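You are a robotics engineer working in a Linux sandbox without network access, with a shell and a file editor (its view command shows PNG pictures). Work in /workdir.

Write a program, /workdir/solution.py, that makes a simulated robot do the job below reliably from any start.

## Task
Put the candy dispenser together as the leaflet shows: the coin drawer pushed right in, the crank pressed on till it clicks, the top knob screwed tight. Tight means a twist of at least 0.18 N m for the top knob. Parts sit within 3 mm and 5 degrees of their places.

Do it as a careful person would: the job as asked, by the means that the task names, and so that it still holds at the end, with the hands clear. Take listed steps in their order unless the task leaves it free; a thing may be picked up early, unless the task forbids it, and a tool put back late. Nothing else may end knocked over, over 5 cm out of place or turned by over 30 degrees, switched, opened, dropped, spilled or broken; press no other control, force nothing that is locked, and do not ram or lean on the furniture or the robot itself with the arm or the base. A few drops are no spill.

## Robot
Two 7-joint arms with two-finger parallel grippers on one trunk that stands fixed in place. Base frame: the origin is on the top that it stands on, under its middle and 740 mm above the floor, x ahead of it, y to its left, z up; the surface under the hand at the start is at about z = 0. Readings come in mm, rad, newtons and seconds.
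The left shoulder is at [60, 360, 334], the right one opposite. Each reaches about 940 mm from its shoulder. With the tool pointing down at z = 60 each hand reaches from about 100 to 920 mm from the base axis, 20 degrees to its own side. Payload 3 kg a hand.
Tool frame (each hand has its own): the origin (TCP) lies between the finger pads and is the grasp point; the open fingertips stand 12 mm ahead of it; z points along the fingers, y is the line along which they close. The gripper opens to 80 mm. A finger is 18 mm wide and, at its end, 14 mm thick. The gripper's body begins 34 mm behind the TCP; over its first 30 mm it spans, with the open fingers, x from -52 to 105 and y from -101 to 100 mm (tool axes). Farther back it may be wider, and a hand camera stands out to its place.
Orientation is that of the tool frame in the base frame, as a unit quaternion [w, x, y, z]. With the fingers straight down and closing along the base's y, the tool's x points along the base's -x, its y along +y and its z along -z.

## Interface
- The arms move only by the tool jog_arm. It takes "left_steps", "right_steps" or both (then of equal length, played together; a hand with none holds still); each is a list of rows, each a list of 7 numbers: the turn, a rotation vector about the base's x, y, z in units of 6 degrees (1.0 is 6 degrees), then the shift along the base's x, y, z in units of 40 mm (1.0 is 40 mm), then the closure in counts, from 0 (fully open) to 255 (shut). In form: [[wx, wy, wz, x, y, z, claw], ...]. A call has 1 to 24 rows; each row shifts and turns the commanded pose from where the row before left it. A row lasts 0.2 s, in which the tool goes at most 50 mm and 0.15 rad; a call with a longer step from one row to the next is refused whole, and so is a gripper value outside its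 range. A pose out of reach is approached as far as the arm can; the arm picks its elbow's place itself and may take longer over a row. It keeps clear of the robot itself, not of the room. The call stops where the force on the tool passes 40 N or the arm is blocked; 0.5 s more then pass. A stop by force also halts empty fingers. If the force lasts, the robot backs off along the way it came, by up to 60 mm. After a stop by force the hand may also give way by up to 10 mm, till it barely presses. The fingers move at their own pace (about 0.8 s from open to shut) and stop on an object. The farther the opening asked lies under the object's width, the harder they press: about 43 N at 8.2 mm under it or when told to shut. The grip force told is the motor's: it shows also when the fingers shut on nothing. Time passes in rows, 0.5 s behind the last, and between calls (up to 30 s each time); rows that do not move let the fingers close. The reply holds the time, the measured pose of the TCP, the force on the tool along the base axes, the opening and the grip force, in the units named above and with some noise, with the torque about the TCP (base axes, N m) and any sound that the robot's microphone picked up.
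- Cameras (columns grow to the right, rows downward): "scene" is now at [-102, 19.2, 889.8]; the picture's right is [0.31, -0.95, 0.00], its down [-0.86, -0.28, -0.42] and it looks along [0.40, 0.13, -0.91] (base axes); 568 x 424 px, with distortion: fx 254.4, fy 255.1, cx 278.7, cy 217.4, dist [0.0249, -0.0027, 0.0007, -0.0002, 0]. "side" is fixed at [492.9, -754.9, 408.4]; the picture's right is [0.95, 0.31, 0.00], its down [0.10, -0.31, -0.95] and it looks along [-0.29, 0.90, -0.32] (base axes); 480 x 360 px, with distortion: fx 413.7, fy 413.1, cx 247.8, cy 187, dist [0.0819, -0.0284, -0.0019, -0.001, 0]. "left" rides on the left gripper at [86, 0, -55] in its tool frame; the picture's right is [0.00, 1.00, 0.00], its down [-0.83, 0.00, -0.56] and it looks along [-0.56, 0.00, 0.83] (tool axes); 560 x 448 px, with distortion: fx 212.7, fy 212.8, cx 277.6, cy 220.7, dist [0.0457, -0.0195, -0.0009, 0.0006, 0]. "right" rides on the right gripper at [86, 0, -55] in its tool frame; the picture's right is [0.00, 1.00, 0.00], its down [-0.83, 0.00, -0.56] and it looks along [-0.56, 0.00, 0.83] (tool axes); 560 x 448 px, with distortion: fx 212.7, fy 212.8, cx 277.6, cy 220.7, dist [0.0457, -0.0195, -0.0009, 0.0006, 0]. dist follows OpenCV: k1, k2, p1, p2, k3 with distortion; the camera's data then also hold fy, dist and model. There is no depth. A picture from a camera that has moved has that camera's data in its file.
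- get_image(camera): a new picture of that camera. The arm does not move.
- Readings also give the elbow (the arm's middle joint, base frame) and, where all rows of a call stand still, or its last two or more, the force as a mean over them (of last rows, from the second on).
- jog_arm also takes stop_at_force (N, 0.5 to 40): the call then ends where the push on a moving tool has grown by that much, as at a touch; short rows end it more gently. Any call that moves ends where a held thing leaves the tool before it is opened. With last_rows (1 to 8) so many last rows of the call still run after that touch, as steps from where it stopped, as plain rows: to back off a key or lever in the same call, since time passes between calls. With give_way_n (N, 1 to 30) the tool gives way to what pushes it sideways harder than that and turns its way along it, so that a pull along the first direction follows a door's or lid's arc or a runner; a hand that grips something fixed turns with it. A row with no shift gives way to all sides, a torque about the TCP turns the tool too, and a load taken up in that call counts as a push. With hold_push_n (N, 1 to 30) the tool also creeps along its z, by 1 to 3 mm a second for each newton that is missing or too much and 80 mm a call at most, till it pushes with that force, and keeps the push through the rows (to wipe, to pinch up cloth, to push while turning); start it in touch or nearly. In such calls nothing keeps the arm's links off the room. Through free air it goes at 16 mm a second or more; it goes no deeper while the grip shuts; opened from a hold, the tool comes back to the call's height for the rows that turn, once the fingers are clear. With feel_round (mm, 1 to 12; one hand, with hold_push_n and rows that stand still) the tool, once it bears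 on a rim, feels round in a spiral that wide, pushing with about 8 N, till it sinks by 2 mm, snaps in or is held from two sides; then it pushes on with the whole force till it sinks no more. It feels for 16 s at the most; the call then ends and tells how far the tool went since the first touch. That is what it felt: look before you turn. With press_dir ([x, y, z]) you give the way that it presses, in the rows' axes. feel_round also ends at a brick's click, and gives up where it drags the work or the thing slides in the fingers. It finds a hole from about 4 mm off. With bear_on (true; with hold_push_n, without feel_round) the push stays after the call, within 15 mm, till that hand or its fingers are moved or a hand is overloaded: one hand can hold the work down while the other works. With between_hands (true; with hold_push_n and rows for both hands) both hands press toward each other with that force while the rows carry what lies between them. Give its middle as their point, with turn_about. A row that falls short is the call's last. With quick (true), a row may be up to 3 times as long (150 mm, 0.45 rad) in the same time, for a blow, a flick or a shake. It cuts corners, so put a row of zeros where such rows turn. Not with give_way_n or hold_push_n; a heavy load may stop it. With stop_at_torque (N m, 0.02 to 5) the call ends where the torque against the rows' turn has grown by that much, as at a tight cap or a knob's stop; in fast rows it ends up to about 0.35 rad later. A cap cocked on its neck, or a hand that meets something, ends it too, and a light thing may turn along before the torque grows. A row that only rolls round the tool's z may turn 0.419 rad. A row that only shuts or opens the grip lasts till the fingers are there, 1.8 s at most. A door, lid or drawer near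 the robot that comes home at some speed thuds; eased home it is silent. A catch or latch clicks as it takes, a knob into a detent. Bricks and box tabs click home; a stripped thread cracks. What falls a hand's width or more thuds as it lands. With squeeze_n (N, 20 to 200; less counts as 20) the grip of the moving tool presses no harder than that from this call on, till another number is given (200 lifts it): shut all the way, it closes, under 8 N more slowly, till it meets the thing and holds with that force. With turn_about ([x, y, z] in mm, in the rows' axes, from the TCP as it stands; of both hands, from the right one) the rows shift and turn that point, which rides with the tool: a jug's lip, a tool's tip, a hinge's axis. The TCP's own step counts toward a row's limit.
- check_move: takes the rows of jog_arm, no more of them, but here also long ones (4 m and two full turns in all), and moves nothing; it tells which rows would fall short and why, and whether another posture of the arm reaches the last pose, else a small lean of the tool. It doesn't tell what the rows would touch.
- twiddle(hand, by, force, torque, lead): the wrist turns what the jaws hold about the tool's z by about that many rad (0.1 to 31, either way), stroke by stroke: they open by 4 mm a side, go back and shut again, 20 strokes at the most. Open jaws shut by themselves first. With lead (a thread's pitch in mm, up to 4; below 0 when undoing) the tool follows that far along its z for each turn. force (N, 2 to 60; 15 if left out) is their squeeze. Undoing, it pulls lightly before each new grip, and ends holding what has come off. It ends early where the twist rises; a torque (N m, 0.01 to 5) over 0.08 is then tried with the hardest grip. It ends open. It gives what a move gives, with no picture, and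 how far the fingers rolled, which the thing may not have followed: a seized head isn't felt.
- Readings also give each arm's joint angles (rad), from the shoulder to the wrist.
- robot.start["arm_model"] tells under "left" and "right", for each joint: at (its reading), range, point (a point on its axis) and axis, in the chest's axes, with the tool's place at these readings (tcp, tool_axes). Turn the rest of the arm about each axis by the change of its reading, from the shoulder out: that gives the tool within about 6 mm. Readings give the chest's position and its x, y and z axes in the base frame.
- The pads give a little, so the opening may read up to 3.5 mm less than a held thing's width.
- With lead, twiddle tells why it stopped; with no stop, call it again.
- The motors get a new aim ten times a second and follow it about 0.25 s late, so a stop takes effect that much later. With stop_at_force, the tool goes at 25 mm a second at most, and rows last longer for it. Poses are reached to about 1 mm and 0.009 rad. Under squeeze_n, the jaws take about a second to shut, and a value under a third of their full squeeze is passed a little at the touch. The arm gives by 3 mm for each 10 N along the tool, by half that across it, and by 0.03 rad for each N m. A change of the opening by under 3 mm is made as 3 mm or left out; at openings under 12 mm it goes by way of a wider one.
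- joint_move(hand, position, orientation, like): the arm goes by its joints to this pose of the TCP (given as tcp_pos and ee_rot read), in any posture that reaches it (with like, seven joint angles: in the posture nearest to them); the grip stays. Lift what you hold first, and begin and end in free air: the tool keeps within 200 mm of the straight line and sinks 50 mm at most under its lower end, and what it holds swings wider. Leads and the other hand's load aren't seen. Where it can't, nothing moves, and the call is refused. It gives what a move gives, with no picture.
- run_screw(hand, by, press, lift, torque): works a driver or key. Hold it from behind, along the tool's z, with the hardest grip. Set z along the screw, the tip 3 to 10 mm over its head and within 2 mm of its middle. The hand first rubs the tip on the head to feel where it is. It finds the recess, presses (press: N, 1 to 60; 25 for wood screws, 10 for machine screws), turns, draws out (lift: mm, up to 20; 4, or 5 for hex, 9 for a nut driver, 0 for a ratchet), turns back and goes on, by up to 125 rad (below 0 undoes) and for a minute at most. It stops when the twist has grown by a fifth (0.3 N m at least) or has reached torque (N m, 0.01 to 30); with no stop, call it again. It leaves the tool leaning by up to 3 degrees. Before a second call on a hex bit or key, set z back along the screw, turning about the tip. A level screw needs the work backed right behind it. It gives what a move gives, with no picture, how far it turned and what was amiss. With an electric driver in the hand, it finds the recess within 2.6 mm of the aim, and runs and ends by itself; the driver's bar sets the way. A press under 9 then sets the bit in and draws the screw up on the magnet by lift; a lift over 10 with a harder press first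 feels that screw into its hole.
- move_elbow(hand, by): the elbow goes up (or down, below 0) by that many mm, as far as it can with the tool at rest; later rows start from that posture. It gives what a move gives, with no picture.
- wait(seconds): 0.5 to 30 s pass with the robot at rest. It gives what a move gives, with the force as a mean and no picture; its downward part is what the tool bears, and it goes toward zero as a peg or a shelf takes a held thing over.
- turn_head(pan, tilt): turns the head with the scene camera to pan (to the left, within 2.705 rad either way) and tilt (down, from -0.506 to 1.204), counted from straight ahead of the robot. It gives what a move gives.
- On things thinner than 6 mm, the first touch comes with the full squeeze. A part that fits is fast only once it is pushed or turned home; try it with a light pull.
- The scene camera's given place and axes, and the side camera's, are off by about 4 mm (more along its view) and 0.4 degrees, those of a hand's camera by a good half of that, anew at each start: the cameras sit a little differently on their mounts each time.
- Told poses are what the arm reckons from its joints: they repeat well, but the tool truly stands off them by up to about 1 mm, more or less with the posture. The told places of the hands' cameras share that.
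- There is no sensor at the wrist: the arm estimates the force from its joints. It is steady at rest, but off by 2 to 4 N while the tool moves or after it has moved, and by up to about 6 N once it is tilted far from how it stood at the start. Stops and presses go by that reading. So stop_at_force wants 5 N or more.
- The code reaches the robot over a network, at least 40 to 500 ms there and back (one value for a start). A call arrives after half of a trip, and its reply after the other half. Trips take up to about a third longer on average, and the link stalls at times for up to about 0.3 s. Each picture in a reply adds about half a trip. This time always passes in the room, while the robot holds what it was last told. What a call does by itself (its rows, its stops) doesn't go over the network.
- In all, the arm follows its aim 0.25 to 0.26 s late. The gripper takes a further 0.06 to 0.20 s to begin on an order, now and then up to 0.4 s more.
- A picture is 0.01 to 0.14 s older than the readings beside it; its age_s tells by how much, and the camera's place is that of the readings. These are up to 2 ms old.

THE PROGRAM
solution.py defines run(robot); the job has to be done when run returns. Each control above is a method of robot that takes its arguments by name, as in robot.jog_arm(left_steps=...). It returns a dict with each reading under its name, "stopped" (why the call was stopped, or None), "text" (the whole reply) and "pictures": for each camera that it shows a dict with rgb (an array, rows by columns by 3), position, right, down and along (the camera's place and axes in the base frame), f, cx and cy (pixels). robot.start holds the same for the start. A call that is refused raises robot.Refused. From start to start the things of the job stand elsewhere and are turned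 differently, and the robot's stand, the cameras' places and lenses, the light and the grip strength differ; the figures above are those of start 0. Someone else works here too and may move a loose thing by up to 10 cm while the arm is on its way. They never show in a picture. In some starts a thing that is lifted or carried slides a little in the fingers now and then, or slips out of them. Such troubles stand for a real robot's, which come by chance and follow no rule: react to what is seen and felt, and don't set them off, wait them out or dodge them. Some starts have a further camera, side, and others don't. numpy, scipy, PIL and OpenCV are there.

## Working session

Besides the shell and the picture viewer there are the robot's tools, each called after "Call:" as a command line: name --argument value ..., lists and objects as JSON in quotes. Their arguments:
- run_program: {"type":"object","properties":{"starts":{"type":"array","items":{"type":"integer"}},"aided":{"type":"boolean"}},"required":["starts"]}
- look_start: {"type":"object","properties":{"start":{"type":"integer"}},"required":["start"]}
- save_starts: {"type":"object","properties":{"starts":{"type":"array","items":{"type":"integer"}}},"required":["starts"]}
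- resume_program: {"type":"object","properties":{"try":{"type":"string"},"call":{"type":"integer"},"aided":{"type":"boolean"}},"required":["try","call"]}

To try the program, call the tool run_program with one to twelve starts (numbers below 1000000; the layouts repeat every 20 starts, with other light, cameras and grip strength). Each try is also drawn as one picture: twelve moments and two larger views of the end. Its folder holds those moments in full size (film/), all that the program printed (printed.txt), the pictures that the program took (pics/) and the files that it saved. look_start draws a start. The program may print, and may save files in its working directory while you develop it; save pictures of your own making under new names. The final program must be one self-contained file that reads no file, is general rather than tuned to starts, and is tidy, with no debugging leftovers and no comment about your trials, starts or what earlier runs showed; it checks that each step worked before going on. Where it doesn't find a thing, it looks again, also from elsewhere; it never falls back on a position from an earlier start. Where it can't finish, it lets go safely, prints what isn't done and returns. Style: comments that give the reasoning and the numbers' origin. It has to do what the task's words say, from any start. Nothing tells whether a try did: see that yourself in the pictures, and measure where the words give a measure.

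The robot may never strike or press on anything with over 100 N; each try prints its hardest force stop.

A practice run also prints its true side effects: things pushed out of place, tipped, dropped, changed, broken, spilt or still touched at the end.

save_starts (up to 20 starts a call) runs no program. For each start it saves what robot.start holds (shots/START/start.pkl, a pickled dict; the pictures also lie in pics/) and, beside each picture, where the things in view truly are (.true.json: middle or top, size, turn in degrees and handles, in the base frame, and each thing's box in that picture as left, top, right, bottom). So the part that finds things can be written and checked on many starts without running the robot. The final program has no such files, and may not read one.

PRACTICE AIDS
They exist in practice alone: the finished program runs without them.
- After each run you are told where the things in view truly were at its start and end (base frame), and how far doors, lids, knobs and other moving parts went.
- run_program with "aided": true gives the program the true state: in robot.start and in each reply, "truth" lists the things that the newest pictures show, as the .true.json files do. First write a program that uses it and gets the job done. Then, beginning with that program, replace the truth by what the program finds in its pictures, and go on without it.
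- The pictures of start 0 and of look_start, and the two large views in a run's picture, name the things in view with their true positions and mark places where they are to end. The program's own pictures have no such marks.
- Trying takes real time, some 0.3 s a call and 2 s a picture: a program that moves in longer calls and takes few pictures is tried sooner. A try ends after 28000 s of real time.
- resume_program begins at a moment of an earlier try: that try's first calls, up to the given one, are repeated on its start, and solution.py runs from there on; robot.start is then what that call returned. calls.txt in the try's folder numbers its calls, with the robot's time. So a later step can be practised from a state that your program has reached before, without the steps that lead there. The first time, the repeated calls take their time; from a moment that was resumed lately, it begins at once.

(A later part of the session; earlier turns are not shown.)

```bash
cd /workdir && sed -n 244,275p src/20_edges.py; cat src/27_finding.py src/30_arms.py
```

```text
        across = np.stack([along[:, 1], -along[:, 0]], 1)
        outward = ((self.pixels(edges.point + 0.1 * edges.out) - pixels) * across).sum(1)
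        return pixels, across * np.where(outward < 0, -1.0, 1.0)[:, None]

    def find_edges(self, pixels, across, colour, reach):
        """For each point, how many pixels off the edge lies (within `reach`), and its contrast."""
        steps = np.arange(-reach - 1.0, reach + 1.01, 0.5)
        along = across[:, ::-1] * [1.0, -1.0]
        grid = pixels[:, None] + steps[None, :, None] * across[:, None]
        profile = sum(self.sample(grid + side * along[:, None]) for side in (-1.0, 0.0, 1.0)) / 3
        slope = profile[:, 2:] - profile[:, :-2]
        strength = np.where(colour.any(1)[:, None], np.einsum("nsk,nk->ns", slope, colour),
                            np.linalg.norm(slope, axis=2) / math.sqrt(3))
        middle = strength[:, 1:-1]
        peak = (middle >= strength[:, :-2]) & (middle >= strength[:, 2:])
        # Of two edges of like contrast, the nearer one is taken.
        best = np.argmax(np.where(peak, middle, 0.0) * (1 - 0.5 * (steps[2:-2] / reach) ** 2), 1)
        rows = np.arange(len(pixels))
        before, top, after = (strength[rows, best + k] for k in range(3))
        vertex = 0.25 * (before - after) / np.minimum(before - 2 * top + after, -1e-6)
        return steps[best + 2] + np.clip(vertex, -0.5, 0.5), np.where(peak[rows, best], np.maximum(top, 0), 0.0)


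class Fit:
    """A fitted pose. `support` is the share of the edge points in view that lie on an edge."""

    def __init__(self, frame, support, count):
        self.frame, self.support, self.count = frame, support, count


def fit(views, shape, guess, spread, reach=(6, 4, 2.5, 1.5, 1.5), faint=6.0):
    """The pose near `guess` at which the edges of `shape` lie best on those in the views.


# ---------------------------------------------------------------------------
# Finding things: each has a pattern of colours that is slid over maps of the table
# ---------------------------------------------------------------------------

CELL = 3.0                                       # of the maps
WORKSPACE = np.array([[-60.0, -780.0], [720.0, 780.0]])


def ramp(value, low, high):
    return np.clip((value - low) / (high - low), 0.0, 1.0)


def table_colour(view, logs):
    """The table's own colour throughout the picture: its sheen makes it paler in places."""
    ground = np.stack(np.meshgrid(np.arange(60, 620, 8), np.arange(-560, 561, 8), [0]), -1).reshape(-1, 3)
    pixels = view.pixels(ground)
    samples = view.sample(pixels[view.inside(pixels) & ~view.hidden(ground)][None], logs)[0]
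    greenness = samples[:, 1] - samples[:, ::2].mean(1)
    usual = np.median(samples[greenness > 0.6 * np.percentile(greenness, 85)], 0)
    small = cv2.resize(logs, None, fx=1 / 8, fy=1 / 8, interpolation=cv2.INTER_AREA) - usual
    local = np.zeros_like(small)
    for _ in range(4):
        off = small - local
        like = (np.abs(off[..., ::2] - off[..., 1:2]).max(2) < 0.04) & (np.abs(off[..., 1]) < 0.4)
        weight = np.repeat(like[..., None], 3, 2).astype(np.float32)
        local = cv2.GaussianBlur(weight * small, (0, 0), 5.0) / (cv2.GaussianBlur(weight, (0, 0), 5.0) + 0.03)
    return usual + cv2.resize(local, logs.shape[1::-1])


def colour_kinds(view):
    """How well each pixel goes with each kind of surface, from 0 to 1.

    Light and colour cast differ, so colours are taken against the table's, in logarithms.
    """
    logs = np.log(view.smooth + 4.0)
    logs -= table_colour(view, logs)
    bright, redder, bluer = logs[..., 1], logs[..., 0] - logs[..., 1], logs[..., 2] - logs[..., 1]
    red = ramp(redder, 0.5, 0.9)
    yellow = ramp(redder - bluer, 0.2, 0.45) * (1 - red) * ramp(bright, -0.8, -0.45)
    plain = (1 - red) * (1 - yellow)
    # Shadows darken the table but leave it green; where it is very dark or very bright, hue tells nothing.
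    neutral = plain * np.max([ramp(redder + bluer, 0.08, 0.22), ramp(bright, 0.45, 0.7), ramp(-bright, 1.2, 1.6)], 0)
    return dict(red=red, yellow=yellow, table=plain - neutral, black=neutral * ramp(-bright, 0.05, 0.35),
                grey=neutral * ramp(bright, -0.8, -0.45), white=neutral * ramp(bright, -0.05, 0.25),
                haze=plain * ramp(bright, -0.8, -0.45) * ramp(bluer, 0.005, 0.07))


def hoops(*radii):
    return np.array([radius * level(angle)[:2] for radius in radii
                     for angle in np.linspace(0.0, 2 * math.pi, max(6, round(radius)), endpoint=False)])


def patch(x0, x1, y0, y1):
    return np.array([(x, y) for x in np.arange(x0, x1 + 0.1, CELL) for y in np.arange(y0, y1 + 0.1, CELL)])


def both_sides(points):
    return np.concatenate([points, points * [1.0, -1.0]])


def quarters(kind, z, points):
    """Clues that ask for the kind on every side: the edge of a large thing would satisfy half of a whole hoop."""
    side = 2 * (points[:, 0] > 0) + (points[:, 1] > 0)
    return [(kind, z, points[side == k], True) for k in range(4)]


def spokes(first, half):
    return np.array([radius * level((first + third + side) * DEG)[:2]
                     for third in (0, 120, 240) for side in (-half, 0, half) for radius in (21, 27)])


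class Pattern:
    """A way for a thing to lie. `rest` is its pose then, `turns` are the bearings that differ.

    Each clue gives a kind of surface, the height and the points at which it is looked for,
    and whether it must be there or must not.
    """

    def __init__(self, clues, turns=(0.0,), rest=None):
        self.clues, self.turns, self.rest = clues, np.array(turns) * DEG, pose() if rest is None else rest


ALL_ROUND = range(0, 360, 10)
PATTERNS = {   # the large ones first, since what is found hides what lies behind it
    "base": [Pattern([("red", 120, hoops(24, 38, 48), True), ("red", 120, hoops(70, 88), False)])],
    "leaflet": [Pattern([("white", 0, patch(-204, 204, -91, -82), True), ("table", 0, patch(-204, 204, -111, -102), True),
                         *(("table", 0, patch(side * 228 - 12, side * 228 + 12, -105, -90), True) for side in (-1, 1))],
                        range(0, 360, 3))],
    "dome": [Pattern([("red", 8, hoops(20, 32, 42), True), ("table", 8, hoops(54, 60), True)])],
    "guard": [Pattern([("yellow", 0, hoops(37), True), ("yellow", 0, spokes(60, 9), True),
                       ("yellow", 0, np.concatenate([spokes(0, 28), hoops(47)]), False)], range(0, 120, 8))],
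    "wheel": [Pattern([("white", 8, hoops(37), True), ("white", 8, spokes(60, 22), True),
                       ("white", 8, spokes(0, 14), False), ("table", 8, hoops(50), True)], range(0, 120, 8))],
    "gasket": [Pattern([("black", 8, hoops(44.5), True), ("table", 8, hoops(15, 30), True), ("table", 8, hoops(58), True)])],
    "drawer": [Pattern([("black", 16, patch(-51, 0, -26, 26), True), ("black", 16, patch(8, 23, -4.5, 4.5), True),
                        ("table", 16, both_sides(patch(12, 27, 16, 31)), True),
                        ("table", 16, np.concatenate([both_sides(patch(-51, -9, 37, 40)), patch(-65, -62, -27, 27)]), True)],
                       ALL_ROUND)],
    "ring": [Pattern([("grey", 8, hoops(37.6), True), ("table", 8, hoops(8, 16, 25), True), ("table", 8, hoops(50), True)])],
    "globe": [Pattern([*quarters("haze", 50, hoops(38, 46, 54)), ("table", 50, hoops(76, 86), True)])],
    "knob": [Pattern([("grey", 22, hoops(3, 7, 10), True), *quarters("table", 22, hoops(20, 23, 27))])],
    "crank": [Pattern([("grey", 16, patch(6, 9, -19.5, 19.5), True), ("grey", 16, patch(-9, -3, -3, 3), True),
                       ("table", 16, both_sides(patch(-12, -6, 15, 24)), True), ("table", 16, patch(20, 23, -24, 24), True),
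                       ("table", 16, both_sides(patch(0, 15, 31, 34)), True), ("table", 16, patch(-27, -21, -12, 12), True)],
                      ALL_ROUND, pose([-13.0, 0.0, 11.7], turn(11 * DEG * ASIDE))),   # it lies with its hub raised
              Pattern([("grey", 28, patch(-3, 3, -19.5, 19.5), True), ("grey", 28, both_sides(patch(-3, 3, 15, 21)), True),
                       *(("table", 28, patch(side * 15 - 1.5, side * 15 + 1.5, -24, 24), True) for side in (-1, 1)),
                       *(("table", 28, patch(-6, 6, side * 32 - 1.5, side * 32 + 1.5), True) for side in (-1, 1))],
                      range(0, 180, 10), pose(rotation=turn(-90 * DEG * ASIDE)))],    # or stands on its hub
}
# The base once its top is covered by the wheel, and once the dome is on.
STACKED = Pattern([("red", 120, hoops(50, 53), True), ("table", 120, hoops(15, 30, 42), False), ("red", 120, hoops(70, 88), False)])
TOPPED = Pattern([("red", 238, hoops(20, 32, 42), True), ("red", 238, hoops(60, 70), False)])

# The score from which a find is trusted: between the best false and the worst true one in survey pictures.
CLEAR = dict(base=0.5, leaflet=0.45, dome=0.6, guard=0.45, wheel=0.58, gasket=0.5, drawer=0.55, ring=0.6,
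             globe=0.25, knob=0.58, crank=0.58)


class Maps:
    """What the views show on level planes over a part of the table."""

    def __init__(self, views, bounds=WORKSPACE):
        self.views = views
        self.cells = np.stack(np.meshgrid(*(np.arange(low, high, CELL) for low, high in bounds.T), [0.0], indexing="ij"),
                              -1)[:, :, 0]
        self.kinds = [colour_kinds(view) for view in views]
        self.blocks, self.planes = [], {}

    def hide(self, blocks):
        """From now on, leave out what lies in or behind these blocks."""
        self.blocks += [(*row[:5], row[5] + 6.0, row[6]) for row in blocks]   # their places are not known better

    def plane(self, z):
        """For each view, the cells' pixels and how much it counts there: most where it looks straight down."""
        points = self.cells + z * UP
        sparse = points[1::3, 1::3]

        def share(hidden):
            return cv2.resize(1.0 - hidden.reshape(sparse.shape[:2]).astype(np.float32), points.shape[1::-1])

        if z not in self.planes:
            pixels = [view.pixels(points) for view in self.views]
            self.planes[z] = pixels, [share(view.hidden(sparse.reshape(-1, 3), margin=3.0)) * view.inside(at)
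                                      * unit(view.eye - points)[..., 2].astype(np.float32) ** 4
                                      for view, at in zip(self.views, pixels)], 0
        pixels, weights, done = self.planes[z]
        weights = [weight * share(behind_blocks(sparse.reshape(-1, 3), view.eye, self.blocks[done:]))
                   for view, weight in zip(self.views, weights)]
        self.planes[z] = pixels, weights, len(self.blocks)
        return pixels, weights

    def layer(self, kind, z):
        """The weighted sum of that kind over the views, and the sum of the weights."""
        pixels, weights = self.plane(z)
        return (sum(weight * view.sample(at, kinds[kind])
                    for view, kinds, at, weight in zip(self.views, self.kinds, pixels, weights)), sum(weights))

    def find(self, patterns, allowed):
        """The pose at which one of the patterns fits best among the allowed cells; its support is 1 at best."""
        best = Fit(None, 0.0, 0)
        for pattern in patterns:
            layers = {(kind, z): self.layer(kind, z) for kind, z in {clue[:2] for clue in pattern.clues}}
            for angle in pattern.turns:
                score = allowed.astype(np.float32)
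                for kind, z, points, wanted in pattern.clues:
                    offsets = np.round(points @ spin(angle)[:2, :2].T / CELL).astype(int)
                    half = np.abs(offsets).max(0)
                    kernel = np.zeros(2 * half + 1, np.float32)
                    np.add.at(kernel, tuple((offsets + half).T), 1.0 / len(offsets))
                    there, seen = (cv2.filter2D(image, -1, kernel, borderType=cv2.BORDER_CONSTANT)
                                   for image in layers[kind, z])
                    share = (there + 0.02 * (kind == "table")) / (seen + 0.03)   # what is not seen may well be table
                    score *= share if wanted else 1 - share
                cell = np.unravel_index(np.argmax(score), score.shape)
                if score[cell] > best.support:
                    best = Fit(pose(self.cells[cell], spin(angle)) @ pattern.rest, float(score[cell]), 0)
        return best

    def table(self):
        """The corners of the table's top: the hull of the largest green patch."""
        there, seen = self.layer("table", 0)
        green = cv2.morphologyEx((there > 0.6 * seen + 0.02).astype(np.uint8), cv2.MORPH_OPEN, np.ones((9, 9), np.uint8))
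        _, labels, stats, _ = cv2.connectedComponentsWithStats(green)
        patch_cells = self.cells[labels == 1 + np.argmax(stats[1:, cv2.CC_STAT_AREA])]
        return cv2.convexHull(patch_cells[:, :2].astype(np.float32))[:, 0]


def depth_within(corners, points):
    """How far inside a convex polygon the points are."""
    sides = unit(np.roll(corners, -1, 0) - corners)
    inward = sides[:, ::-1] * [-1.0, 1.0]
    return (points[..., :2] @ inward.T - (corners * inward).sum(1)).min(-1)


# ---------------------------------------------------------------------------
# The arms' geometry and the room that they have
# ---------------------------------------------------------------------------

class Chain:
    """An arm's joints. Every method takes many postures at once."""

    # Balls that cover the links, measured in pictures of the arm: the joint at whose
    # point they are anchored, their offsets along the axes of two joints, their radius.
    LINKS = (
        [(1, 1, side, 2, 0, 60) for side in (-72, 0, 72)]                  # shoulder
        + [(1, 2, out, 2, 0, 60) for out in (100, 190, 280)]               # upper arm
        + [(3, 3, side, 2, 0, 60) for side in (-55, 55)]                   # elbow
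        + [(5, 4, -back, 5, 0, 60) for back in (380, 300, 220)]            # forearm
        + [(5, 4, -back, 5, side, size) for back, size in ((140, 42), (70, 46), (0, 54)) for side in (-72, 0, 72)]
        + [(6, 6, -back, 5, 0, 52) for back in (75, 120)])                 # wrist
    SHOULDER, UPPER, WRIST = slice(0, 3), slice(0, 11), slice(17, None)
    SIZES = np.array([link[-1] for link in LINKS], float)

    def __init__(self, start, hand):
        model = start["arm_model"][hand]
        chest = pose(start["chest position"], np.array(start["chest axes"], float).T)
        self.rest = np.array(model["at"], float)
        self.low, self.high = np.array(model["range"], float).T
        self.points = carry(chest, model["point"])
        self.axes = unit(np.array(model["axis"], float) @ chest[:3, :3].T)
        self.tool = chest @ pose(model["tcp"], Rotation.from_matrix(np.array(model["tool_axes"]).T).as_matrix())
        self.sense = np.sign(self.axes[0, 2])   # the two arms count their rolling joints in opposite senses
        self.cross = np.array([[[0, -z, y], [z, 0, -x], [-y, x, 0]] for x, y, z in self.axes])

    def frames(self, joints):
        """The tool's poses, and a point and the direction of each joint's axis."""
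        change = np.atleast_2d(joints) - self.rest
        count = len(change)
        rotation, shift = np.broadcast_to(np.eye(3), (count, 3, 3)), np.zeros((count, 3))
        points, axes = np.empty((count, 7, 3)), np.empty((count, 7, 3))
        for j, cross in enumerate(self.cross):
            points[:, j], axes[:, j] = rotation @ self.points[j] + shift, rotation @ self.axes[j]
            angle = change[:, j, None, None]
            rotation = rotation @ (np.eye(3) + np.sin(angle) * cross + (1 - np.cos(angle)) * (cross @ cross))
            shift = points[:, j] - rotation @ self.points[j]
        tools = np.zeros((count, 4, 4))
        tools[:, :3, :3], tools[:, :3, 3] = rotation @ self.tool[:3, :3], rotation @ self.tool[:3, 3] + shift
        tools[:, 3, 3] = 1.0
        return tools, points, axes

    def solve(self, goals, joints, rounds, ease=0.0):
        """Joints that reach the goals with the least motion, as jog_arm finds them.

        Also gives what is left of the way and how freely the tool can move there.
        With `ease`, the spare freedom is used to keep the joints off their limits.
        """
        lever = 300.0   # mm that count as much as a radian
        for step in range(rounds + 1):
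            tools, points, axes = self.frames(joints)
            swing = goals[..., :3, :3] @ tools[:, :3, :3].transpose(0, 2, 1)
            sine = (swing - swing.transpose(0, 2, 1))[:, [2, 0, 1], [1, 2, 0]] / 2
            angle = np.arctan2(np.linalg.norm(sine, axis=1), (np.trace(swing, axis1=1, axis2=2) - 1) / 2)
            error = np.concatenate([(goals[..., :3, 3] - tools[:, :3, 3]) / lever, angle[:, None] * unit(sine + 1e-8)], 1)
            size = np.linalg.norm(error, axis=1)
            columns = np.concatenate([np.cross(axes, tools[:, None, :3, 3] - points) / lever, axes], 2)
            square = columns.transpose(0, 2, 1) @ columns
            if step == rounds:
                return joints, size, np.sqrt(np.maximum(np.linalg.eigvalsh(square)[:, 0], 0.0))
            share = (2 * joints - self.low - self.high) / (self.high - self.low)
            drift = -ease * share ** 3 * (step < rounds - 4)
            error = error * np.minimum(1.0, 0.5 / np.maximum(size, 1e-9))[:, None] - (drift[:, None] @ columns)[:, 0]
            move = (columns @ np.linalg.solve(square + 1e-3 * np.eye(6), error[..., None]))[..., 0]
            joints = np.clip(joints + move + drift, self.low, self.high)

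    def balls(self, joints):
        _, points, axes = self.frames(joints)
        axes[:, ::2] *= self.sense
        return np.stack([points[:, anchor] + first * axes[:, i] + second * axes[:, j]
                         for anchor, i, first, j, second, _ in self.LINKS], 1)

    def seeds(self, position):
        """Postures to start a search from: the elbow up or to either side, the wrist every way."""
        towards = self.sense * bearing(position - self.points[1])
        return np.clip([[towards + elbow, 0.4, -elbow, 2.0, roll, bend, twist]
                        for elbow in (-0.9, 0.0, 0.9)
                        for roll, bend in ((0.0, 1.0), (1.6, 1.3), (-1.6, 1.3))
                        for twist in (-2.4, 0.8)], self.low, self.high)


def hand_balls(gap):
    """Balls that cover the hand (rows of x, y, z, radius in the tool frame); the first six are the fingers."""
    return np.array(
        [(0, side * (gap / 2 + y), z, 10) for y, z in ((7, 2), (14, -12), (19, -27)) for side in (-1, 1)]
        + [(0, y, -52, 24) for y in np.linspace(-84, 84, 7)] + [(0, y, -80, 33) for y in np.linspace(-70, 70, 5)]
        + [(-40, -8, -56, 17), (-40, 8, -56, 17), (-38, 0, -84, 22)]      # the plate on its back
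        + [(90, -9, -64, 21), (90, 9, -64, 21), (58, 0, -82, 24)]         # the camera on its bracket
        + [(0, 0, -135, 48), (58, 0, -142, 34), (-58, 0, -142, 34)], float)


def block(frame, half=(0.0, 0.0), radius=0.0, top=0.0, middle=(0.0, 0.0)):
    """An upright box with rounded corners that stands on the table: a row for `room_left`."""
    x, y, _ = carry(frame, [*middle, 0.0])
    return x, y, bearing(frame[:3, 0]), *half, radius, top


def room_left(centres, radii, blocks, enough=80.0):
    """The least distance from any of the balls (last axis but one) to any of the blocks, unless that is ample."""
    least = np.full(centres.shape[:-1], 1e3)
    xs, ys, lowest = centres[..., 0].copy(), centres[..., 1].copy(), centres[..., 2] - radii
    for x, y, angle, half_x, half_y, radius, top in blocks:
        reach = enough + np.max(radii) + radius + math.hypot(half_x, half_y)
        near = np.nonzero((lowest < top + 60.0) & (np.abs(xs - x) < reach) & (np.abs(ys - y) < reach))
        cos, sin, east, north, above = math.cos(angle), math.sin(angle), xs[near] - x, ys[near] - y, centres[..., 2][near] - top
        long, wide = np.abs(cos * east + sin * north) - half_x, np.abs(cos * north - sin * east) - half_y
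        beside = np.hypot(np.maximum(long, 0.0), np.maximum(wide, 0.0)) + np.minimum(np.maximum(long, wide), 0.0) - radius
        distance = np.hypot(np.maximum(beside, 0.0), np.maximum(above, 0.0)) + np.minimum(np.maximum(beside, above), 0.0)
        least[near] = np.minimum(least[near], distance)
    return (least - radii).min(-1)


def ball_gap(centres, radii, others, other_radii):
    """The least distance between two sets of balls."""
    square = ((centres ** 2).sum(-1)[..., :, None] + (others ** 2).sum(-1)[..., None, :]
              - 2 * centres @ np.swapaxes(others, -1, -2))
    return (np.sqrt(np.maximum(square, 0.0)) - radii[:, None] - other_radii).min((-1, -2))


def robot_blocks(chains):
    """The camera mast (foot, plate and the pole that leans back) and the arms' feet and columns."""
    origin = pose()
    blocks = [block(origin, radius=60, top=50), block(origin, (100, 35), 2, 112, (-25, 0))]
    blocks += [block(origin, radius=32, top=z, middle=(25 - 0.21 * z, 0)) for z in (250, 400, 550, 700, 950)]
    for chain in chains:
        foot = pose(chain.points[0])
        blocks += [block(foot, radius=57, top=330), block(foot, (55, 75), 20, 60, (-80, 0))]
        blocks += [block(foot, (30, 0), radius, top, (-30, 0)) for radius, top in ((72, 45), (66, 90), (60, 140))]
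    return blocks


def shunned_balls(chains):
    """What the robot keeps its hands out of round the arms' feet, as check_move tells it to about 2 mm."""
    feet = [chain.points[0] for chain in chains]
    balls = np.array([(foot[0] + ahead, foot[1] - inward * np.sign(foot[1]), z, radius) for foot in feet
                      for ahead, inward, z, radius in ((5, 6, 67, 97), (5, 6, 119, 93), (0, 0, 225, 86), (-79, -6, 71, 93))])
    return balls[:, :3], balls[:, 3]


def behind_blocks(points, eye, blocks):
    """Which of the points any of the blocks holds or hides from `eye`."""
    hidden = np.zeros(len(points), bool)
    for x, y, angle, half_x, half_y, radius, top in blocks:
        to_block = inverse(pose([x, y, 0.0], spin(angle)))
        local, source = carry(to_block, points), carry(to_block, eye)
        if half_x or half_y:
            corner = np.array([half_x + radius, half_y + radius, top])
            hidden |= behind_box(local, source, -corner, corner)
        else:
            hidden |= behind_drum(local, source, radius, 0.0, top)
    return hidden
```

```bash
cd /workdir && cat src/40_motion.py src/50_rig.py
```

```text
# ---------------------------------------------------------------------------
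# Planning and making moves
# ---------------------------------------------------------------------------

SAFE_HEIGHT = 320.0   # nothing on the table, the finished dispenser included, is higher than 290 mm

# mm a row of 0.2 s. A touch at 10 mm/s jolts with up to 40 N, so nothing is met faster.
FAST, BRISK, SLOW, CREEP = 42.0, 24.0, 8.0, 1.5
NO_LOAD = np.zeros((0, 4))


def sample_ways(ways):
    """Poses along ways that have equally many corners: an array of ways by poses."""
    corners = np.array(ways)
    samples = [corners[:, 0]]
    for start, end in zip(corners.swapaxes(0, 1), corners.swapaxes(0, 1)[1:]):
        shift, swing = (end - start)[:, :3, 3], turn_vector(end[:, :3, :3] @ start[:, :3, :3].swapaxes(1, 2))
        count = math.ceil(max(np.linalg.norm(shift, axis=1).max() / 45.0, np.linalg.norm(swing, axis=1).max() / 0.3, 0.1))
        for share in np.arange(1, count + 1) / count:
            samples.append(start.copy())
            samples[-1][:, :3, 3] += share * shift
            samples[-1][:, :3, :3] = turn(share * swing) @ start[:, :3, :3]
    return np.stack(samples, 1)


def place_balls(tools, balls):
    return tools[..., None, :3, 3] + balls[:, :3] @ np.swapaxes(tools[..., :3, :3], -1, -2)


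def load_balls(name, frame):
    """The balls that cover a part at that pose."""
    balls = PARTS[name].balls
    return np.column_stack([carry(frame, balls[:, :3]), balls[:, 3]])


def overhead(tool, load=NO_LOAD):
    """The pose straight above at which the hand and its load clear everything on the table."""
    balls = np.concatenate([hand_balls(80.0), load])
    lowest = (carry(tool, balls[:, :3])[:, 2] - balls[:, 3]).min()
    return shifted(tool, max(SAFE_HEIGHT - lowest, 0.0) * UP)


class Plan:
    """A way for an arm, with the postures along it. `index` tells which of the ways offered it is."""

    def __init__(self, arm, index, way, path, cost):
        self.arm, self.index, self.way, self.path, self.cost = arm, index, way, path, cost
        self.grip = self.twin = self.goal = None   # what the way is for; set by whoever offered it


class Arm:
    def __init__(self, rig, name):
        self.rig, self.name = rig, name
        self.chain = Chain(rig.reply, name)
        self.parkings = self.find_parkings()
        self.mount = MOUNT
        self.set_gap(self.gap)
        self.holds, self.held = None, None   # the name of what it holds, and that thing's pose in the tool frame
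        self.width, self.came_from = 0.0, None   # the opening with which that was taken, and where it lay
        self.way_back = []                   # poses that lead back to free air, should a step fail
        self.barred = []                     # postures that the robot would not go to in the present step

    def reading(self, key):
        return np.array(self.rig.reply[f"{self.name}_{key}"], float)

    @property
    def tool(self):
        return pose(self.reading("tcp_pos"), Rotation.from_quat(np.roll(self.reading("ee_rot"), -1)).as_matrix())

    @property
    def joints(self):
        return self.reading("joint angles")

    @property
    def gap(self):
        return float(self.reading("finger_gap"))

    @property
    def force(self):
        return self.reading("wrist_force")

    @property
    def load(self):
        return load_balls(self.holds, self.held) if self.holds in PARTS else NO_LOAD

    @property
    def aloft(self):
        return apart(self.tool, overhead(self.tool, self.load))[0] < 25.0

    @property
    def other(self):
        return next(arm for arm in self.rig.arms if arm is not self)

    def balls(self, joints=None):
        """The centres and radii of the balls that cover the arm, its hand and its load, in one posture or many."""
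        joints = self.joints if joints is None else joints
        hand = np.concatenate([hand_balls(self.gap), self.load])
        centres = np.concatenate([self.chain.balls(joints), place_balls(self.chain.frames(joints)[0], hand)], 1)
        return centres.reshape(-1, 3), np.tile(np.concatenate([Chain.SIZES, hand[:, 3]]), len(centres))

    def room_from(self, postures, centres, radii):
        """For each of the postures, how far it is from these balls."""
        own, sizes = self.balls(postures)
        return ball_gap(own.reshape(len(postures), -1, 3), sizes[:len(sizes) // len(postures)], centres, radii)

    # The margins below allow for the coarse balls and for things being known to about 5 mm.

    def hand_room(self, tools, gap, load, blocks):
        """How much room the hand has at these poses."""
        hand = np.concatenate([hand_balls(gap), load])
        centres = place_balls(tools, hand)
        margin = np.full(len(hand), 7.0)
        margin[:6] = margin[len(hand) - len(load):] = 3.0
        body = slice(6, len(hand) - len(load))
        over_table = (centres[..., body, 2] - hand[body, 3]).min(-1)
        return np.min([room_left(centres, hand[:, 3] + margin, blocks), 10.0 * over_table,
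                       room_left(centres, hand[:, 3] + 3.0, self.rig.fixed)], 0)

    def berth(self, tools, gap):
        """How far the hand stays out of what the robot shuns. It gives the fingertips 5 mm more."""
        hand = hand_balls(gap)[:-3]
        return ball_gap(place_balls(tools, hand), hand[:, 3] + 5.0 * (np.arange(len(hand)) < 2), *self.rig.shunned)

    def link_room(self, joints, gap, load, blocks, other):
        """How much room the links have in these postures, and the hand against the links of both arms."""
        links, sizes = self.chain.balls(joints), Chain.SIZES
        hand = np.concatenate([hand_balls(gap), load])
        centres = place_balls(self.chain.frames(joints)[0], hand)
        moving, wrist = slice(Chain.SHOULDER.stop, None), Chain.WRIST
        return np.min([
            room_left(links[:, moving], sizes[moving] + 12.0, blocks),
            room_left(links[:, 6:], sizes[6:] + 5.0, self.rig.fixed),
            (links[..., 2] - sizes).min(1) - 15.0,
            ball_gap(centres, hand[:, 3], links[:, Chain.UPPER], sizes[Chain.UPPER]) - 8.0,
            ball_gap(links[:, wrist], sizes[wrist], links[:, Chain.SHOULDER], sizes[Chain.SHOULDER]) - 5.0,
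            ball_gap(np.concatenate([links, centres], 1), np.concatenate([sizes, hand[:, 3]]), *other) - 15.0], 0)

    def plans(self, ways, gap, load, blocks, other, tall=(), here=False):
        """Those of the ways that the arm can follow, the best first; with `here`, from its present posture.

        The whole arm keeps off `blocks` and the balls `other`; only the hand may come close to `tall`.
        """
        poses = sample_ways(ways)
        hand_room, berth = self.hand_room(poses, gap, load, blocks).min(1), self.berth(poses, gap).min(1)
        blocks = blocks + list(tall)
        open_ways = np.flatnonzero((hand_room >= 0) & (berth > -2.0))
        if not len(open_ways):
            return []
        seeds = [self.joints[None] if here else np.vstack([self.joints, self.chain.seeds(poses[k, -1, :3, 3])])
                 for k in open_ways]
        index = np.repeat(open_ways, [len(group) for group in seeds])
        joints = np.concatenate(seeds)
        # The posture is chosen where the way is deepest, and followed back to the beginning.
        order = list(range(poses.shape[1]))
        if not here:
            deepest = int(np.argmin(poses[open_ways[0], :, 2, 3]))
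            joints = self.chain.solve(poses[index, deepest], joints, 24, ease=0.15)[0]
            for step in order[deepest::-1]:
                joints = self.chain.solve(poses[index, step], joints, 2)[0]
        path, room = np.zeros((len(index), 0, 7)), hand_room[index]
        slack, freedom = np.full(len(index), 9.0), np.full(len(index), 9.0)
        for step in order:
            joints, error, free = self.chain.solve(poses[index, step], joints, 2)
            slack = np.minimum(slack, np.minimum(joints - self.chain.low, self.chain.high - joints).min(1))
            freedom = np.minimum(freedom, free)
            room = np.minimum(room, self.link_room(joints, gap, load, blocks, other))
            keep = (error < 0.01) & (slack > 0.06) & (freedom > 0.07) & (room >= 0)
            path = np.concatenate([path, joints[:, None]], 1)
            index, path, joints, slack, freedom, room = (
                item[keep] for item in (index, path, joints, slack, freedom, room))
            if not len(index):
                return []
        cost = (2.0 * np.maximum(1 - room / 30.0, 0) ** 2 + 3.0 * np.maximum(1 - slack / 0.45, 0) ** 2
                + 3.0 * np.maximum(1 - freedom / 0.25, 0) ** 2 + 0.08 * np.linalg.norm(path[:, 0] - self.joints, axis=1)
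                + np.maximum(10.0 - berth[index], 0.0) ** 2 / 20.0)
        found = []
        for k in np.argsort(cost):
            known = any(plan.index == index[k] and np.abs(plan.path[0] - path[k, 0]).max() < 0.6 for plan in found)
            if not known and not self.is_barred(path[k]):
                found.append(Plan(self, int(index[k]), ways[index[k]], path[k], float(cost[k])))
        return found

    def is_barred(self, path):
        return any(np.abs(path[-1] - joints).max() < 0.25 for joints in self.barred)

    def row(self, shift=(0.0, 0.0, 0.0), swing=(0.0, 0.0, 0.0)):
        return [*(np.array(swing) / (6 * DEG)).tolist(), *(np.array(shift) / 40.0).tolist(), self.claw]

    def rows(self, start, end, pace):
        shift, swing = end[:3, 3] - start[:3, 3], turn_vector(end[:3, :3] @ start[:3, :3].T)
        count = max(1, math.ceil(max(np.linalg.norm(shift) / pace,
                                     np.linalg.norm(swing) / min(0.14, max(pace / 250.0, 0.02)))))
        return [self.row(shift / count, swing / count)] * count

    def jog(self, rows, **options):
        """Play the rows; tells why they were stopped, or None."""
        for first in range(0, len(rows), 24):
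            self.rig.call("jog_arm", **{f"{self.name}_steps": rows[first:first + 24]}, **options)
            if self.rig.reply["stopped"]:
                break
        return self.rig.reply["stopped"]

    def follow(self, *goals, pace=FAST, rest=0, gently=0.0):
        """Go through the poses on straight lines, slowly for the first `gently` mm.

        `rest` rows at the end let the arm come to rest.
        """
        rows, start = [], self.tool
        if gently:
            start = between(start, goals[0], min(gently / max(apart(start, goals[0])[0], 1.0), 1.0))
            rows = self.rows(self.tool, start, SLOW)
        for goal in goals:
            rows += self.rows(start, goal, pace) + [self.row()]   # a still row keeps the corner from being cut
            start = goal
        stopped = self.jog(rows[:-1] + [self.row()] * rest)
        distance, angle = apart(self.tool, start)
        if stopped or distance > 12.0 or angle > 0.1:
            raise Trouble(f"the {self.name} hand did not get where it was sent")

    def advance(self, goal, **options):
        """Go on to a pose, and remember the way back."""
        if apart(self.tool, goal)[0] > 5.0:
            self.way_back.insert(0, self.tool)
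            self.follow(goal, **options)

    def settle(self, goal, pace=SLOW):
        """Go to a pose as exactly as the joints' friction allows."""
        self.follow(goal, pace=pace, rest=2)
        owed = np.zeros(3)   # the corrections that the hand has not followed
        for _ in range(3):
            if np.all(np.less(apart(self.tool, goal), (0.6, 0.006))):
                break
            self.follow(goal, pace=pace, rest=2)
            owed += (goal - self.tool)[:3, 3]
            if np.linalg.norm(owed) > 1.8:   # it bears on something, and would jump once that is gone
                self.jog([self.row(-owed)])
                break

    def feel(self, shift, force, pace):
        """Creep by `shift` till something is met; tells whether it was."""
        return bool(self.jog(self.rows(pose(), pose(shift), pace) + [self.row()], stop_at_force=force))

    def creep(self, goal, force=6.0, pace=CREEP):
        """Creep to a pose; gives how far short of it something was met, or 0.

        The force reading wavers by 4 N, so a touch counts only once it comes twice at the same place.
        """
        short = math.inf
        for _ in range(5):
            if not self.feel(goal[:3, 3] - self.tool[:3, 3], force, pace):
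                return 0.0
            before, short = short, apart(self.tool, goal)[0]
            if before - short < 1.0:
                break
        return short

    def set_gap(self, gap):
        """The opening to take on during the next move."""
        self.claw = float(np.clip(255.0 * (1 - gap / 80.0), 0.0, 255.0))

    def grip(self, gap):
        self.set_gap(gap)
        self.jog([self.row()])

    def seize(self, name, width):
        """Shut the jaws on a thing of that width; tells whether they did. The pads give by up to 3.5 mm."""
        self.grip(0.0)
        if max(width - 5.0, 1.5) < self.gap < width + 3.0:
            self.holds, self.width = name, self.gap
        return self.holds == name

    def relax(self, way):
        """Ease a push that way. The arm is springy, and would jump ahead as the jaws open."""
        self.jog([self.row()] * 4, hold_push_n=4.0, press_dir=way.tolist())

    def release(self):
        self.holds = None
        self.grip(self.gap + 18.0)

    def postures(self, goals):
        """The postures that the arm will pass when it follows these poses."""
        path = [self.joints[None]]
        for goal in sample_ways([[self.tool, *goals]])[0]:
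            path.append(self.chain.solve(goal, path[-1], 2)[0])
        return np.concatenate(path)

    def back_off(self):
        """Go back the way that the hand came, and up till it clears everything."""
        way = self.way_back + [overhead((self.way_back or [self.tool])[-1], self.load)]
        if max(apart(self.tool, stop)[0] for stop in way) > 5.0:
            self.rig.make_room(self, self.postures(way))
            legs = list(zip([self.tool, *way], way))
            try:
                self.follow(*way, gently=24.0)
            finally:   # should it stop on the way, what lies behind it is not gone again
                detours = [sum(apart(self.tool, end)[0] for end in leg) - apart(*leg)[0] for leg in legs]
                self.way_back = way[np.argmin(detours):]
        self.way_back = []

    def can_follow(self, goals):
        """Whether the robot itself expects to get along these poses."""
        poses = [self.tool, *goals]
        rows = [self.row(end[:3, 3] - start[:3, 3], turn_vector(end[:3, :3] @ start[:3, :3].T))
                for start, end in zip(poses, poses[1:])]
        return "would fall short" not in self.rig.robot.check_move(**{f"{self.name}_steps": rows})["text"]

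    def free_room(self, joints):
        """How much room the whole arm has in these postures."""
        tools, blocks = self.chain.frames(joints)[0], self.rig.blocks()
        return np.min([self.hand_room(tools, self.gap, self.load, blocks), self.berth(tools, self.gap) + 12.0,
                       self.link_room(joints, self.gap, self.load, blocks, self.other.balls())], 0)

    def routes(self, goal, count=120, spread=0.7):
        """Postures to pass on the way to `goal` such that the arm keeps well clear of everything, the best first."""
        start = self.joints
        random = np.random.default_rng(0).normal(size=(count, 7)) * np.linspace(0.0, spread, count)[:, None]
        vias = np.clip((start + goal) / 2 + random, self.chain.low + 0.2, self.chain.high - 0.2)
        share = np.linspace(0.0, 1.0, 14)[:, None]
        paths = np.concatenate([start + share * (vias[:, None] - start), goal + share[::-1] * (vias[:, None] - goal)], 1)
        room = self.free_room(paths.reshape(-1, 7)).reshape(len(vias), -1)
        tools = self.chain.frames(paths.reshape(-1, 7))[0][:, :3, 3].reshape(len(vias), -1, 3)
        # Near its ends the way needs no more room than they have themselves.
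        wanted = np.minimum(np.minimum(room[0, 0] + 150 * np.abs(paths - start).max(2),
                                       room[0, -1] + 150 * np.abs(paths - goal).max(2)) - 3.0, 22.0)
        ends = tools[0, [0, -1]]
        within = (tools > np.minimum(ends.min(0), [150, -650, 330]) - 40) & (tools < np.maximum(ends.max(0), [700, 650, 750]) + 40)
        length = np.linalg.norm(vias - start, axis=1) + np.linalg.norm(vias - goal, axis=1)
        good = np.flatnonzero((room >= wanted).all(1) & within.all((1, 2)))
        return [vias[k] if k else None for k in good[np.argsort(length[good])]]

    def swing(self, goal):
        """Go straight in the joints. joint_move allows only so much of an arc, and finds some postures only from near by."""
        tools = self.chain.frames(self.joints + np.linspace(0.0, 1.0, 11)[:, None] * (goal - self.joints))[0]
        places = tools[:, :3, 3]
        chord = places[0] + np.linspace(0.0, 1.0, 11)[:, None] * (places[-1] - places[0])
        halve = np.linalg.norm(places - chord, axis=1).max() > 150.0 or places[:, 2].min() < chord[:, 2].min() - 35.0
        try:
            if not halve:
                self.rig.call("joint_move", hand=self.name, position=places[-1].tolist(), like=goal.tolist(),
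                              orientation=np.roll(Rotation.from_matrix(tools[-1, :3, :3]).as_quat(), 1).tolist())
        except self.rig.robot.Refused:
            halve = np.abs(self.joints - goal).max() > 0.25
            if not halve:
                raise
        if halve:
            self.swing((self.joints + goal) / 2)
            self.swing(goal)
        elif self.rig.reply["stopped"] or np.abs(self.joints - goal).max() > 0.5:
            raise Trouble(f"the {self.name} arm did not get where it was sent")

    def travel(self, goal):
        """Go to a posture through free air; tells whether that was possible."""
        for attempt in range(4):
            if np.abs(self.joints - goal).max() < 0.02:
                return True
            routes = self.routes(goal) or self.routes(goal, 900, 1.1)
            if len(routes) <= attempt:
                return False
            try:
                if routes[attempt] is not None:
                    self.swing(routes[attempt])
                self.swing(goal)
                return True
            except self.rig.robot.Refused:
                log("refused", self.name, self.joints, routes[attempt], goal, str(__import__("sys").exc_info()[1])[:200])  #DBG
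                continue   # the robot's own check is stricter in places: take another route
        return False

    def find_parkings(self):
        """Postures that hold the hand high beside the work, with the shoulder turned every way."""
        side = np.sign(self.chain.points[0, 1])
        goal = tool_pose([290.0, side * 640.0, 470.0], -side * 130 * DEG)
        turns = np.linspace(-2.4, 2.4, 13)
        seeds = np.array([[first, -0.5 * math.cos(first + 0.9), -0.9 - first, 2.3, 0.0, 1.3, 0.0] for first in turns])
        joints, error, _ = self.chain.solve(goal, np.clip(seeds, self.chain.low, self.chain.high), 30)
        slack = np.minimum(joints - self.chain.low, self.chain.high - joints).min(1)
        return joints[(error < 0.01) & (slack > 0.2)]

    def look(self):
        view = View(self.rig.picture(self.name), self.tool @ self.mount, self.tool, self.gap)
        return view.past(np.column_stack(self.other.balls()))

    def past_load(self, view):
        """The view with what the hand holds counted as being in the way."""
        return view.past(load_balls(self.holds, view.tool @ self.held)) if self.holds in PARTS else view


class Rig:
    """The robot, and what it knows of the table."""

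    def __init__(self, robot):
        self.robot, self.reply = robot, robot.start
        self.arms = [Arm(self, hand) for hand in HANDS]
        self.fixed = robot_blocks([arm.chain for arm in self.arms])
        self.shunned = shunned_balls([arm.chain for arm in self.arms])
        self.table = None   # the corners of its top
        self.places = {}    # the poses of the base, the leaflet and the loose parts
        self.built = []     # the parts that have been put on the base
        self.missing = {}   # things that must be found anew, should a step fail, and where to look first
        self.sounds = ""
        self.setbacks = 0   # in the present step
        self.random = np.random.default_rng(0)

    def call(self, name, **arguments):
        self.reply = getattr(self.robot, name)(**arguments)
        self.sounds += " ".join(line for line in self.reply["text"].splitlines() if line.startswith("heard"))
        for arm in self.arms:
            told = f"{arm.name} hand): the held thing left" in self.reply["text"]
            if arm.holds and (told or arm.gap < arm.width / 2):
                self.missing[arm.holds], arm.holds = arm.tool[:3, 3], None
                raise Trouble("it slipped out of the fingers")

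    def clicked(self):
        return "snap" in self.sounds or "click" in self.sounds

    def picture(self, camera):
        return self.robot.get_image(camera=camera)["pictures"][camera]

    def on_table(self, points, margin):
        return depth_within(self.table, points) > margin

    def base_blocks(self, frame):
        blocks = [block(frame, (48, 48), 9, 100), block(frame, radius=54, top=135), block(frame, radius=7, top=270),
                  block(frame, (12, 30), 2, 95, (74, 0))]   # the drawer's handle and the crank
        if "globe" in self.built:
            blocks += [block(frame, radius=62, top=205), block(frame, radius=47, top=245),
                       block(frame, radius=15, top=285)]
        return blocks

    def blocks_of(self, name):
        frame = self.places[name]
        if name == "base":
            return self.base_blocks(frame)
        if name == "leaflet":   # 420 x 193 x 265 mm; its face leans back from its front edge
            return [block(frame, (210, 96.5 - 14 * k), 0, 53 * (k + 1), (0, 14 * k)) for k in range(5)]
        balls = load_balls(name, frame)
        middle = (balls[:, :2].min(0) + balls[:, :2].max(0)) / 2
        radius = (np.linalg.norm(balls[:, :2] - middle, axis=1) + balls[:, 3]).max()
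        return [block(pose([*middle, 0.0]), radius=radius, top=(balls[:, 2] + balls[:, 3]).max())]

    def blocks(self, near=()):
        """What stands on the table, but for the things in `near`. Till the tall ones are found, they may be anywhere."""
        rows = [row for name in self.places if name not in near for row in self.blocks_of(name)]
        if "base" not in self.places or "leaflet" not in self.places:
            rows.append(block(pose([430.0, 0.0, 0.0]), (290, 750), 0, 270))
        return rows

    def plans(self, ways, arms=None, **options):
        """Plans for either arm, the best first. The other arm is taken to get out of the way as far as it can."""
        found = []
        for arm in arms or self.arms:
            shoulder = arm.other.chain.points[1]
            for plan in arm.plans(ways, other=(shoulder[None], np.array([75.0])), **options):
                centres, radii = arm.balls(plan.path)
                near = np.linalg.norm(centres - shoulder, axis=1) < radii + 230.0
                room = arm.other.room_from(arm.other.parkings, centres[near], radii[near]).max() if near.any() else 99.0
                plan.cost += max(45.0 - room, 0.0) ** 2 / 200.0
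                found += [plan] * bool(room > 17.0)
        return sorted(found, key=lambda plan: plan.cost)

    def make_room(self, arm, path):
        """Get the other arm out of the way of these postures; tells whether it is."""
        other, swept = arm.other, arm.balls(path)
        if other.room_from(other.joints[None], *swept)[0] < 60.0 and other.aloft:
            rooms = other.room_from(other.parkings, *swept)
            for k in np.argsort(5 * np.abs(other.parkings - other.joints).max(1) - np.minimum(rooms, 60.0))[:3]:
                if rooms[k] > 15.0 and other.travel(other.parkings[k]):
                    break
        return other.room_from(other.joints[None], *swept)[0] > 15.0

    def bring(self, arm, goal):
        """Bring an arm to a posture, if need be after the other has made room for its swing."""
        swing = arm.joints + np.linspace(0.0, 1.0, 12)[:, None] * (goal - arm.joints)
        return arm.travel(goal) or (self.make_room(arm, swing) and arm.travel(goal))

    def begin(self, plans):
        """Bring an arm to the beginning of the best of the plans that can be carried out.

        After a setback the choice is shaken up, so that the same thing is not tried over and over.
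        """
        plans = sorted(plans, key=lambda plan: plan.cost + 0.7 * self.setbacks * self.random.random())
        for plan in itertools.islice((plan for plan in plans if not plan.arm.is_barred(plan.path)), 10):
            if self.make_room(plan.arm, plan.path) and self.bring(plan.arm, plan.path[0]) and plan.arm.can_follow(plan.way):
                return plan
            log("barred", plan.arm.name, plan.way[-1][:3, 3], plan.path[0], dump=plan)  #DBG
            plan.arm.barred.append(plan.path[-1])
        raise Trouble("no arm can get there")

    def park(self, arm):
        return any(arm.travel(arm.parkings[k]) for k in np.argsort(np.abs(arm.parkings - arm.joints).max(1))[:3])
```

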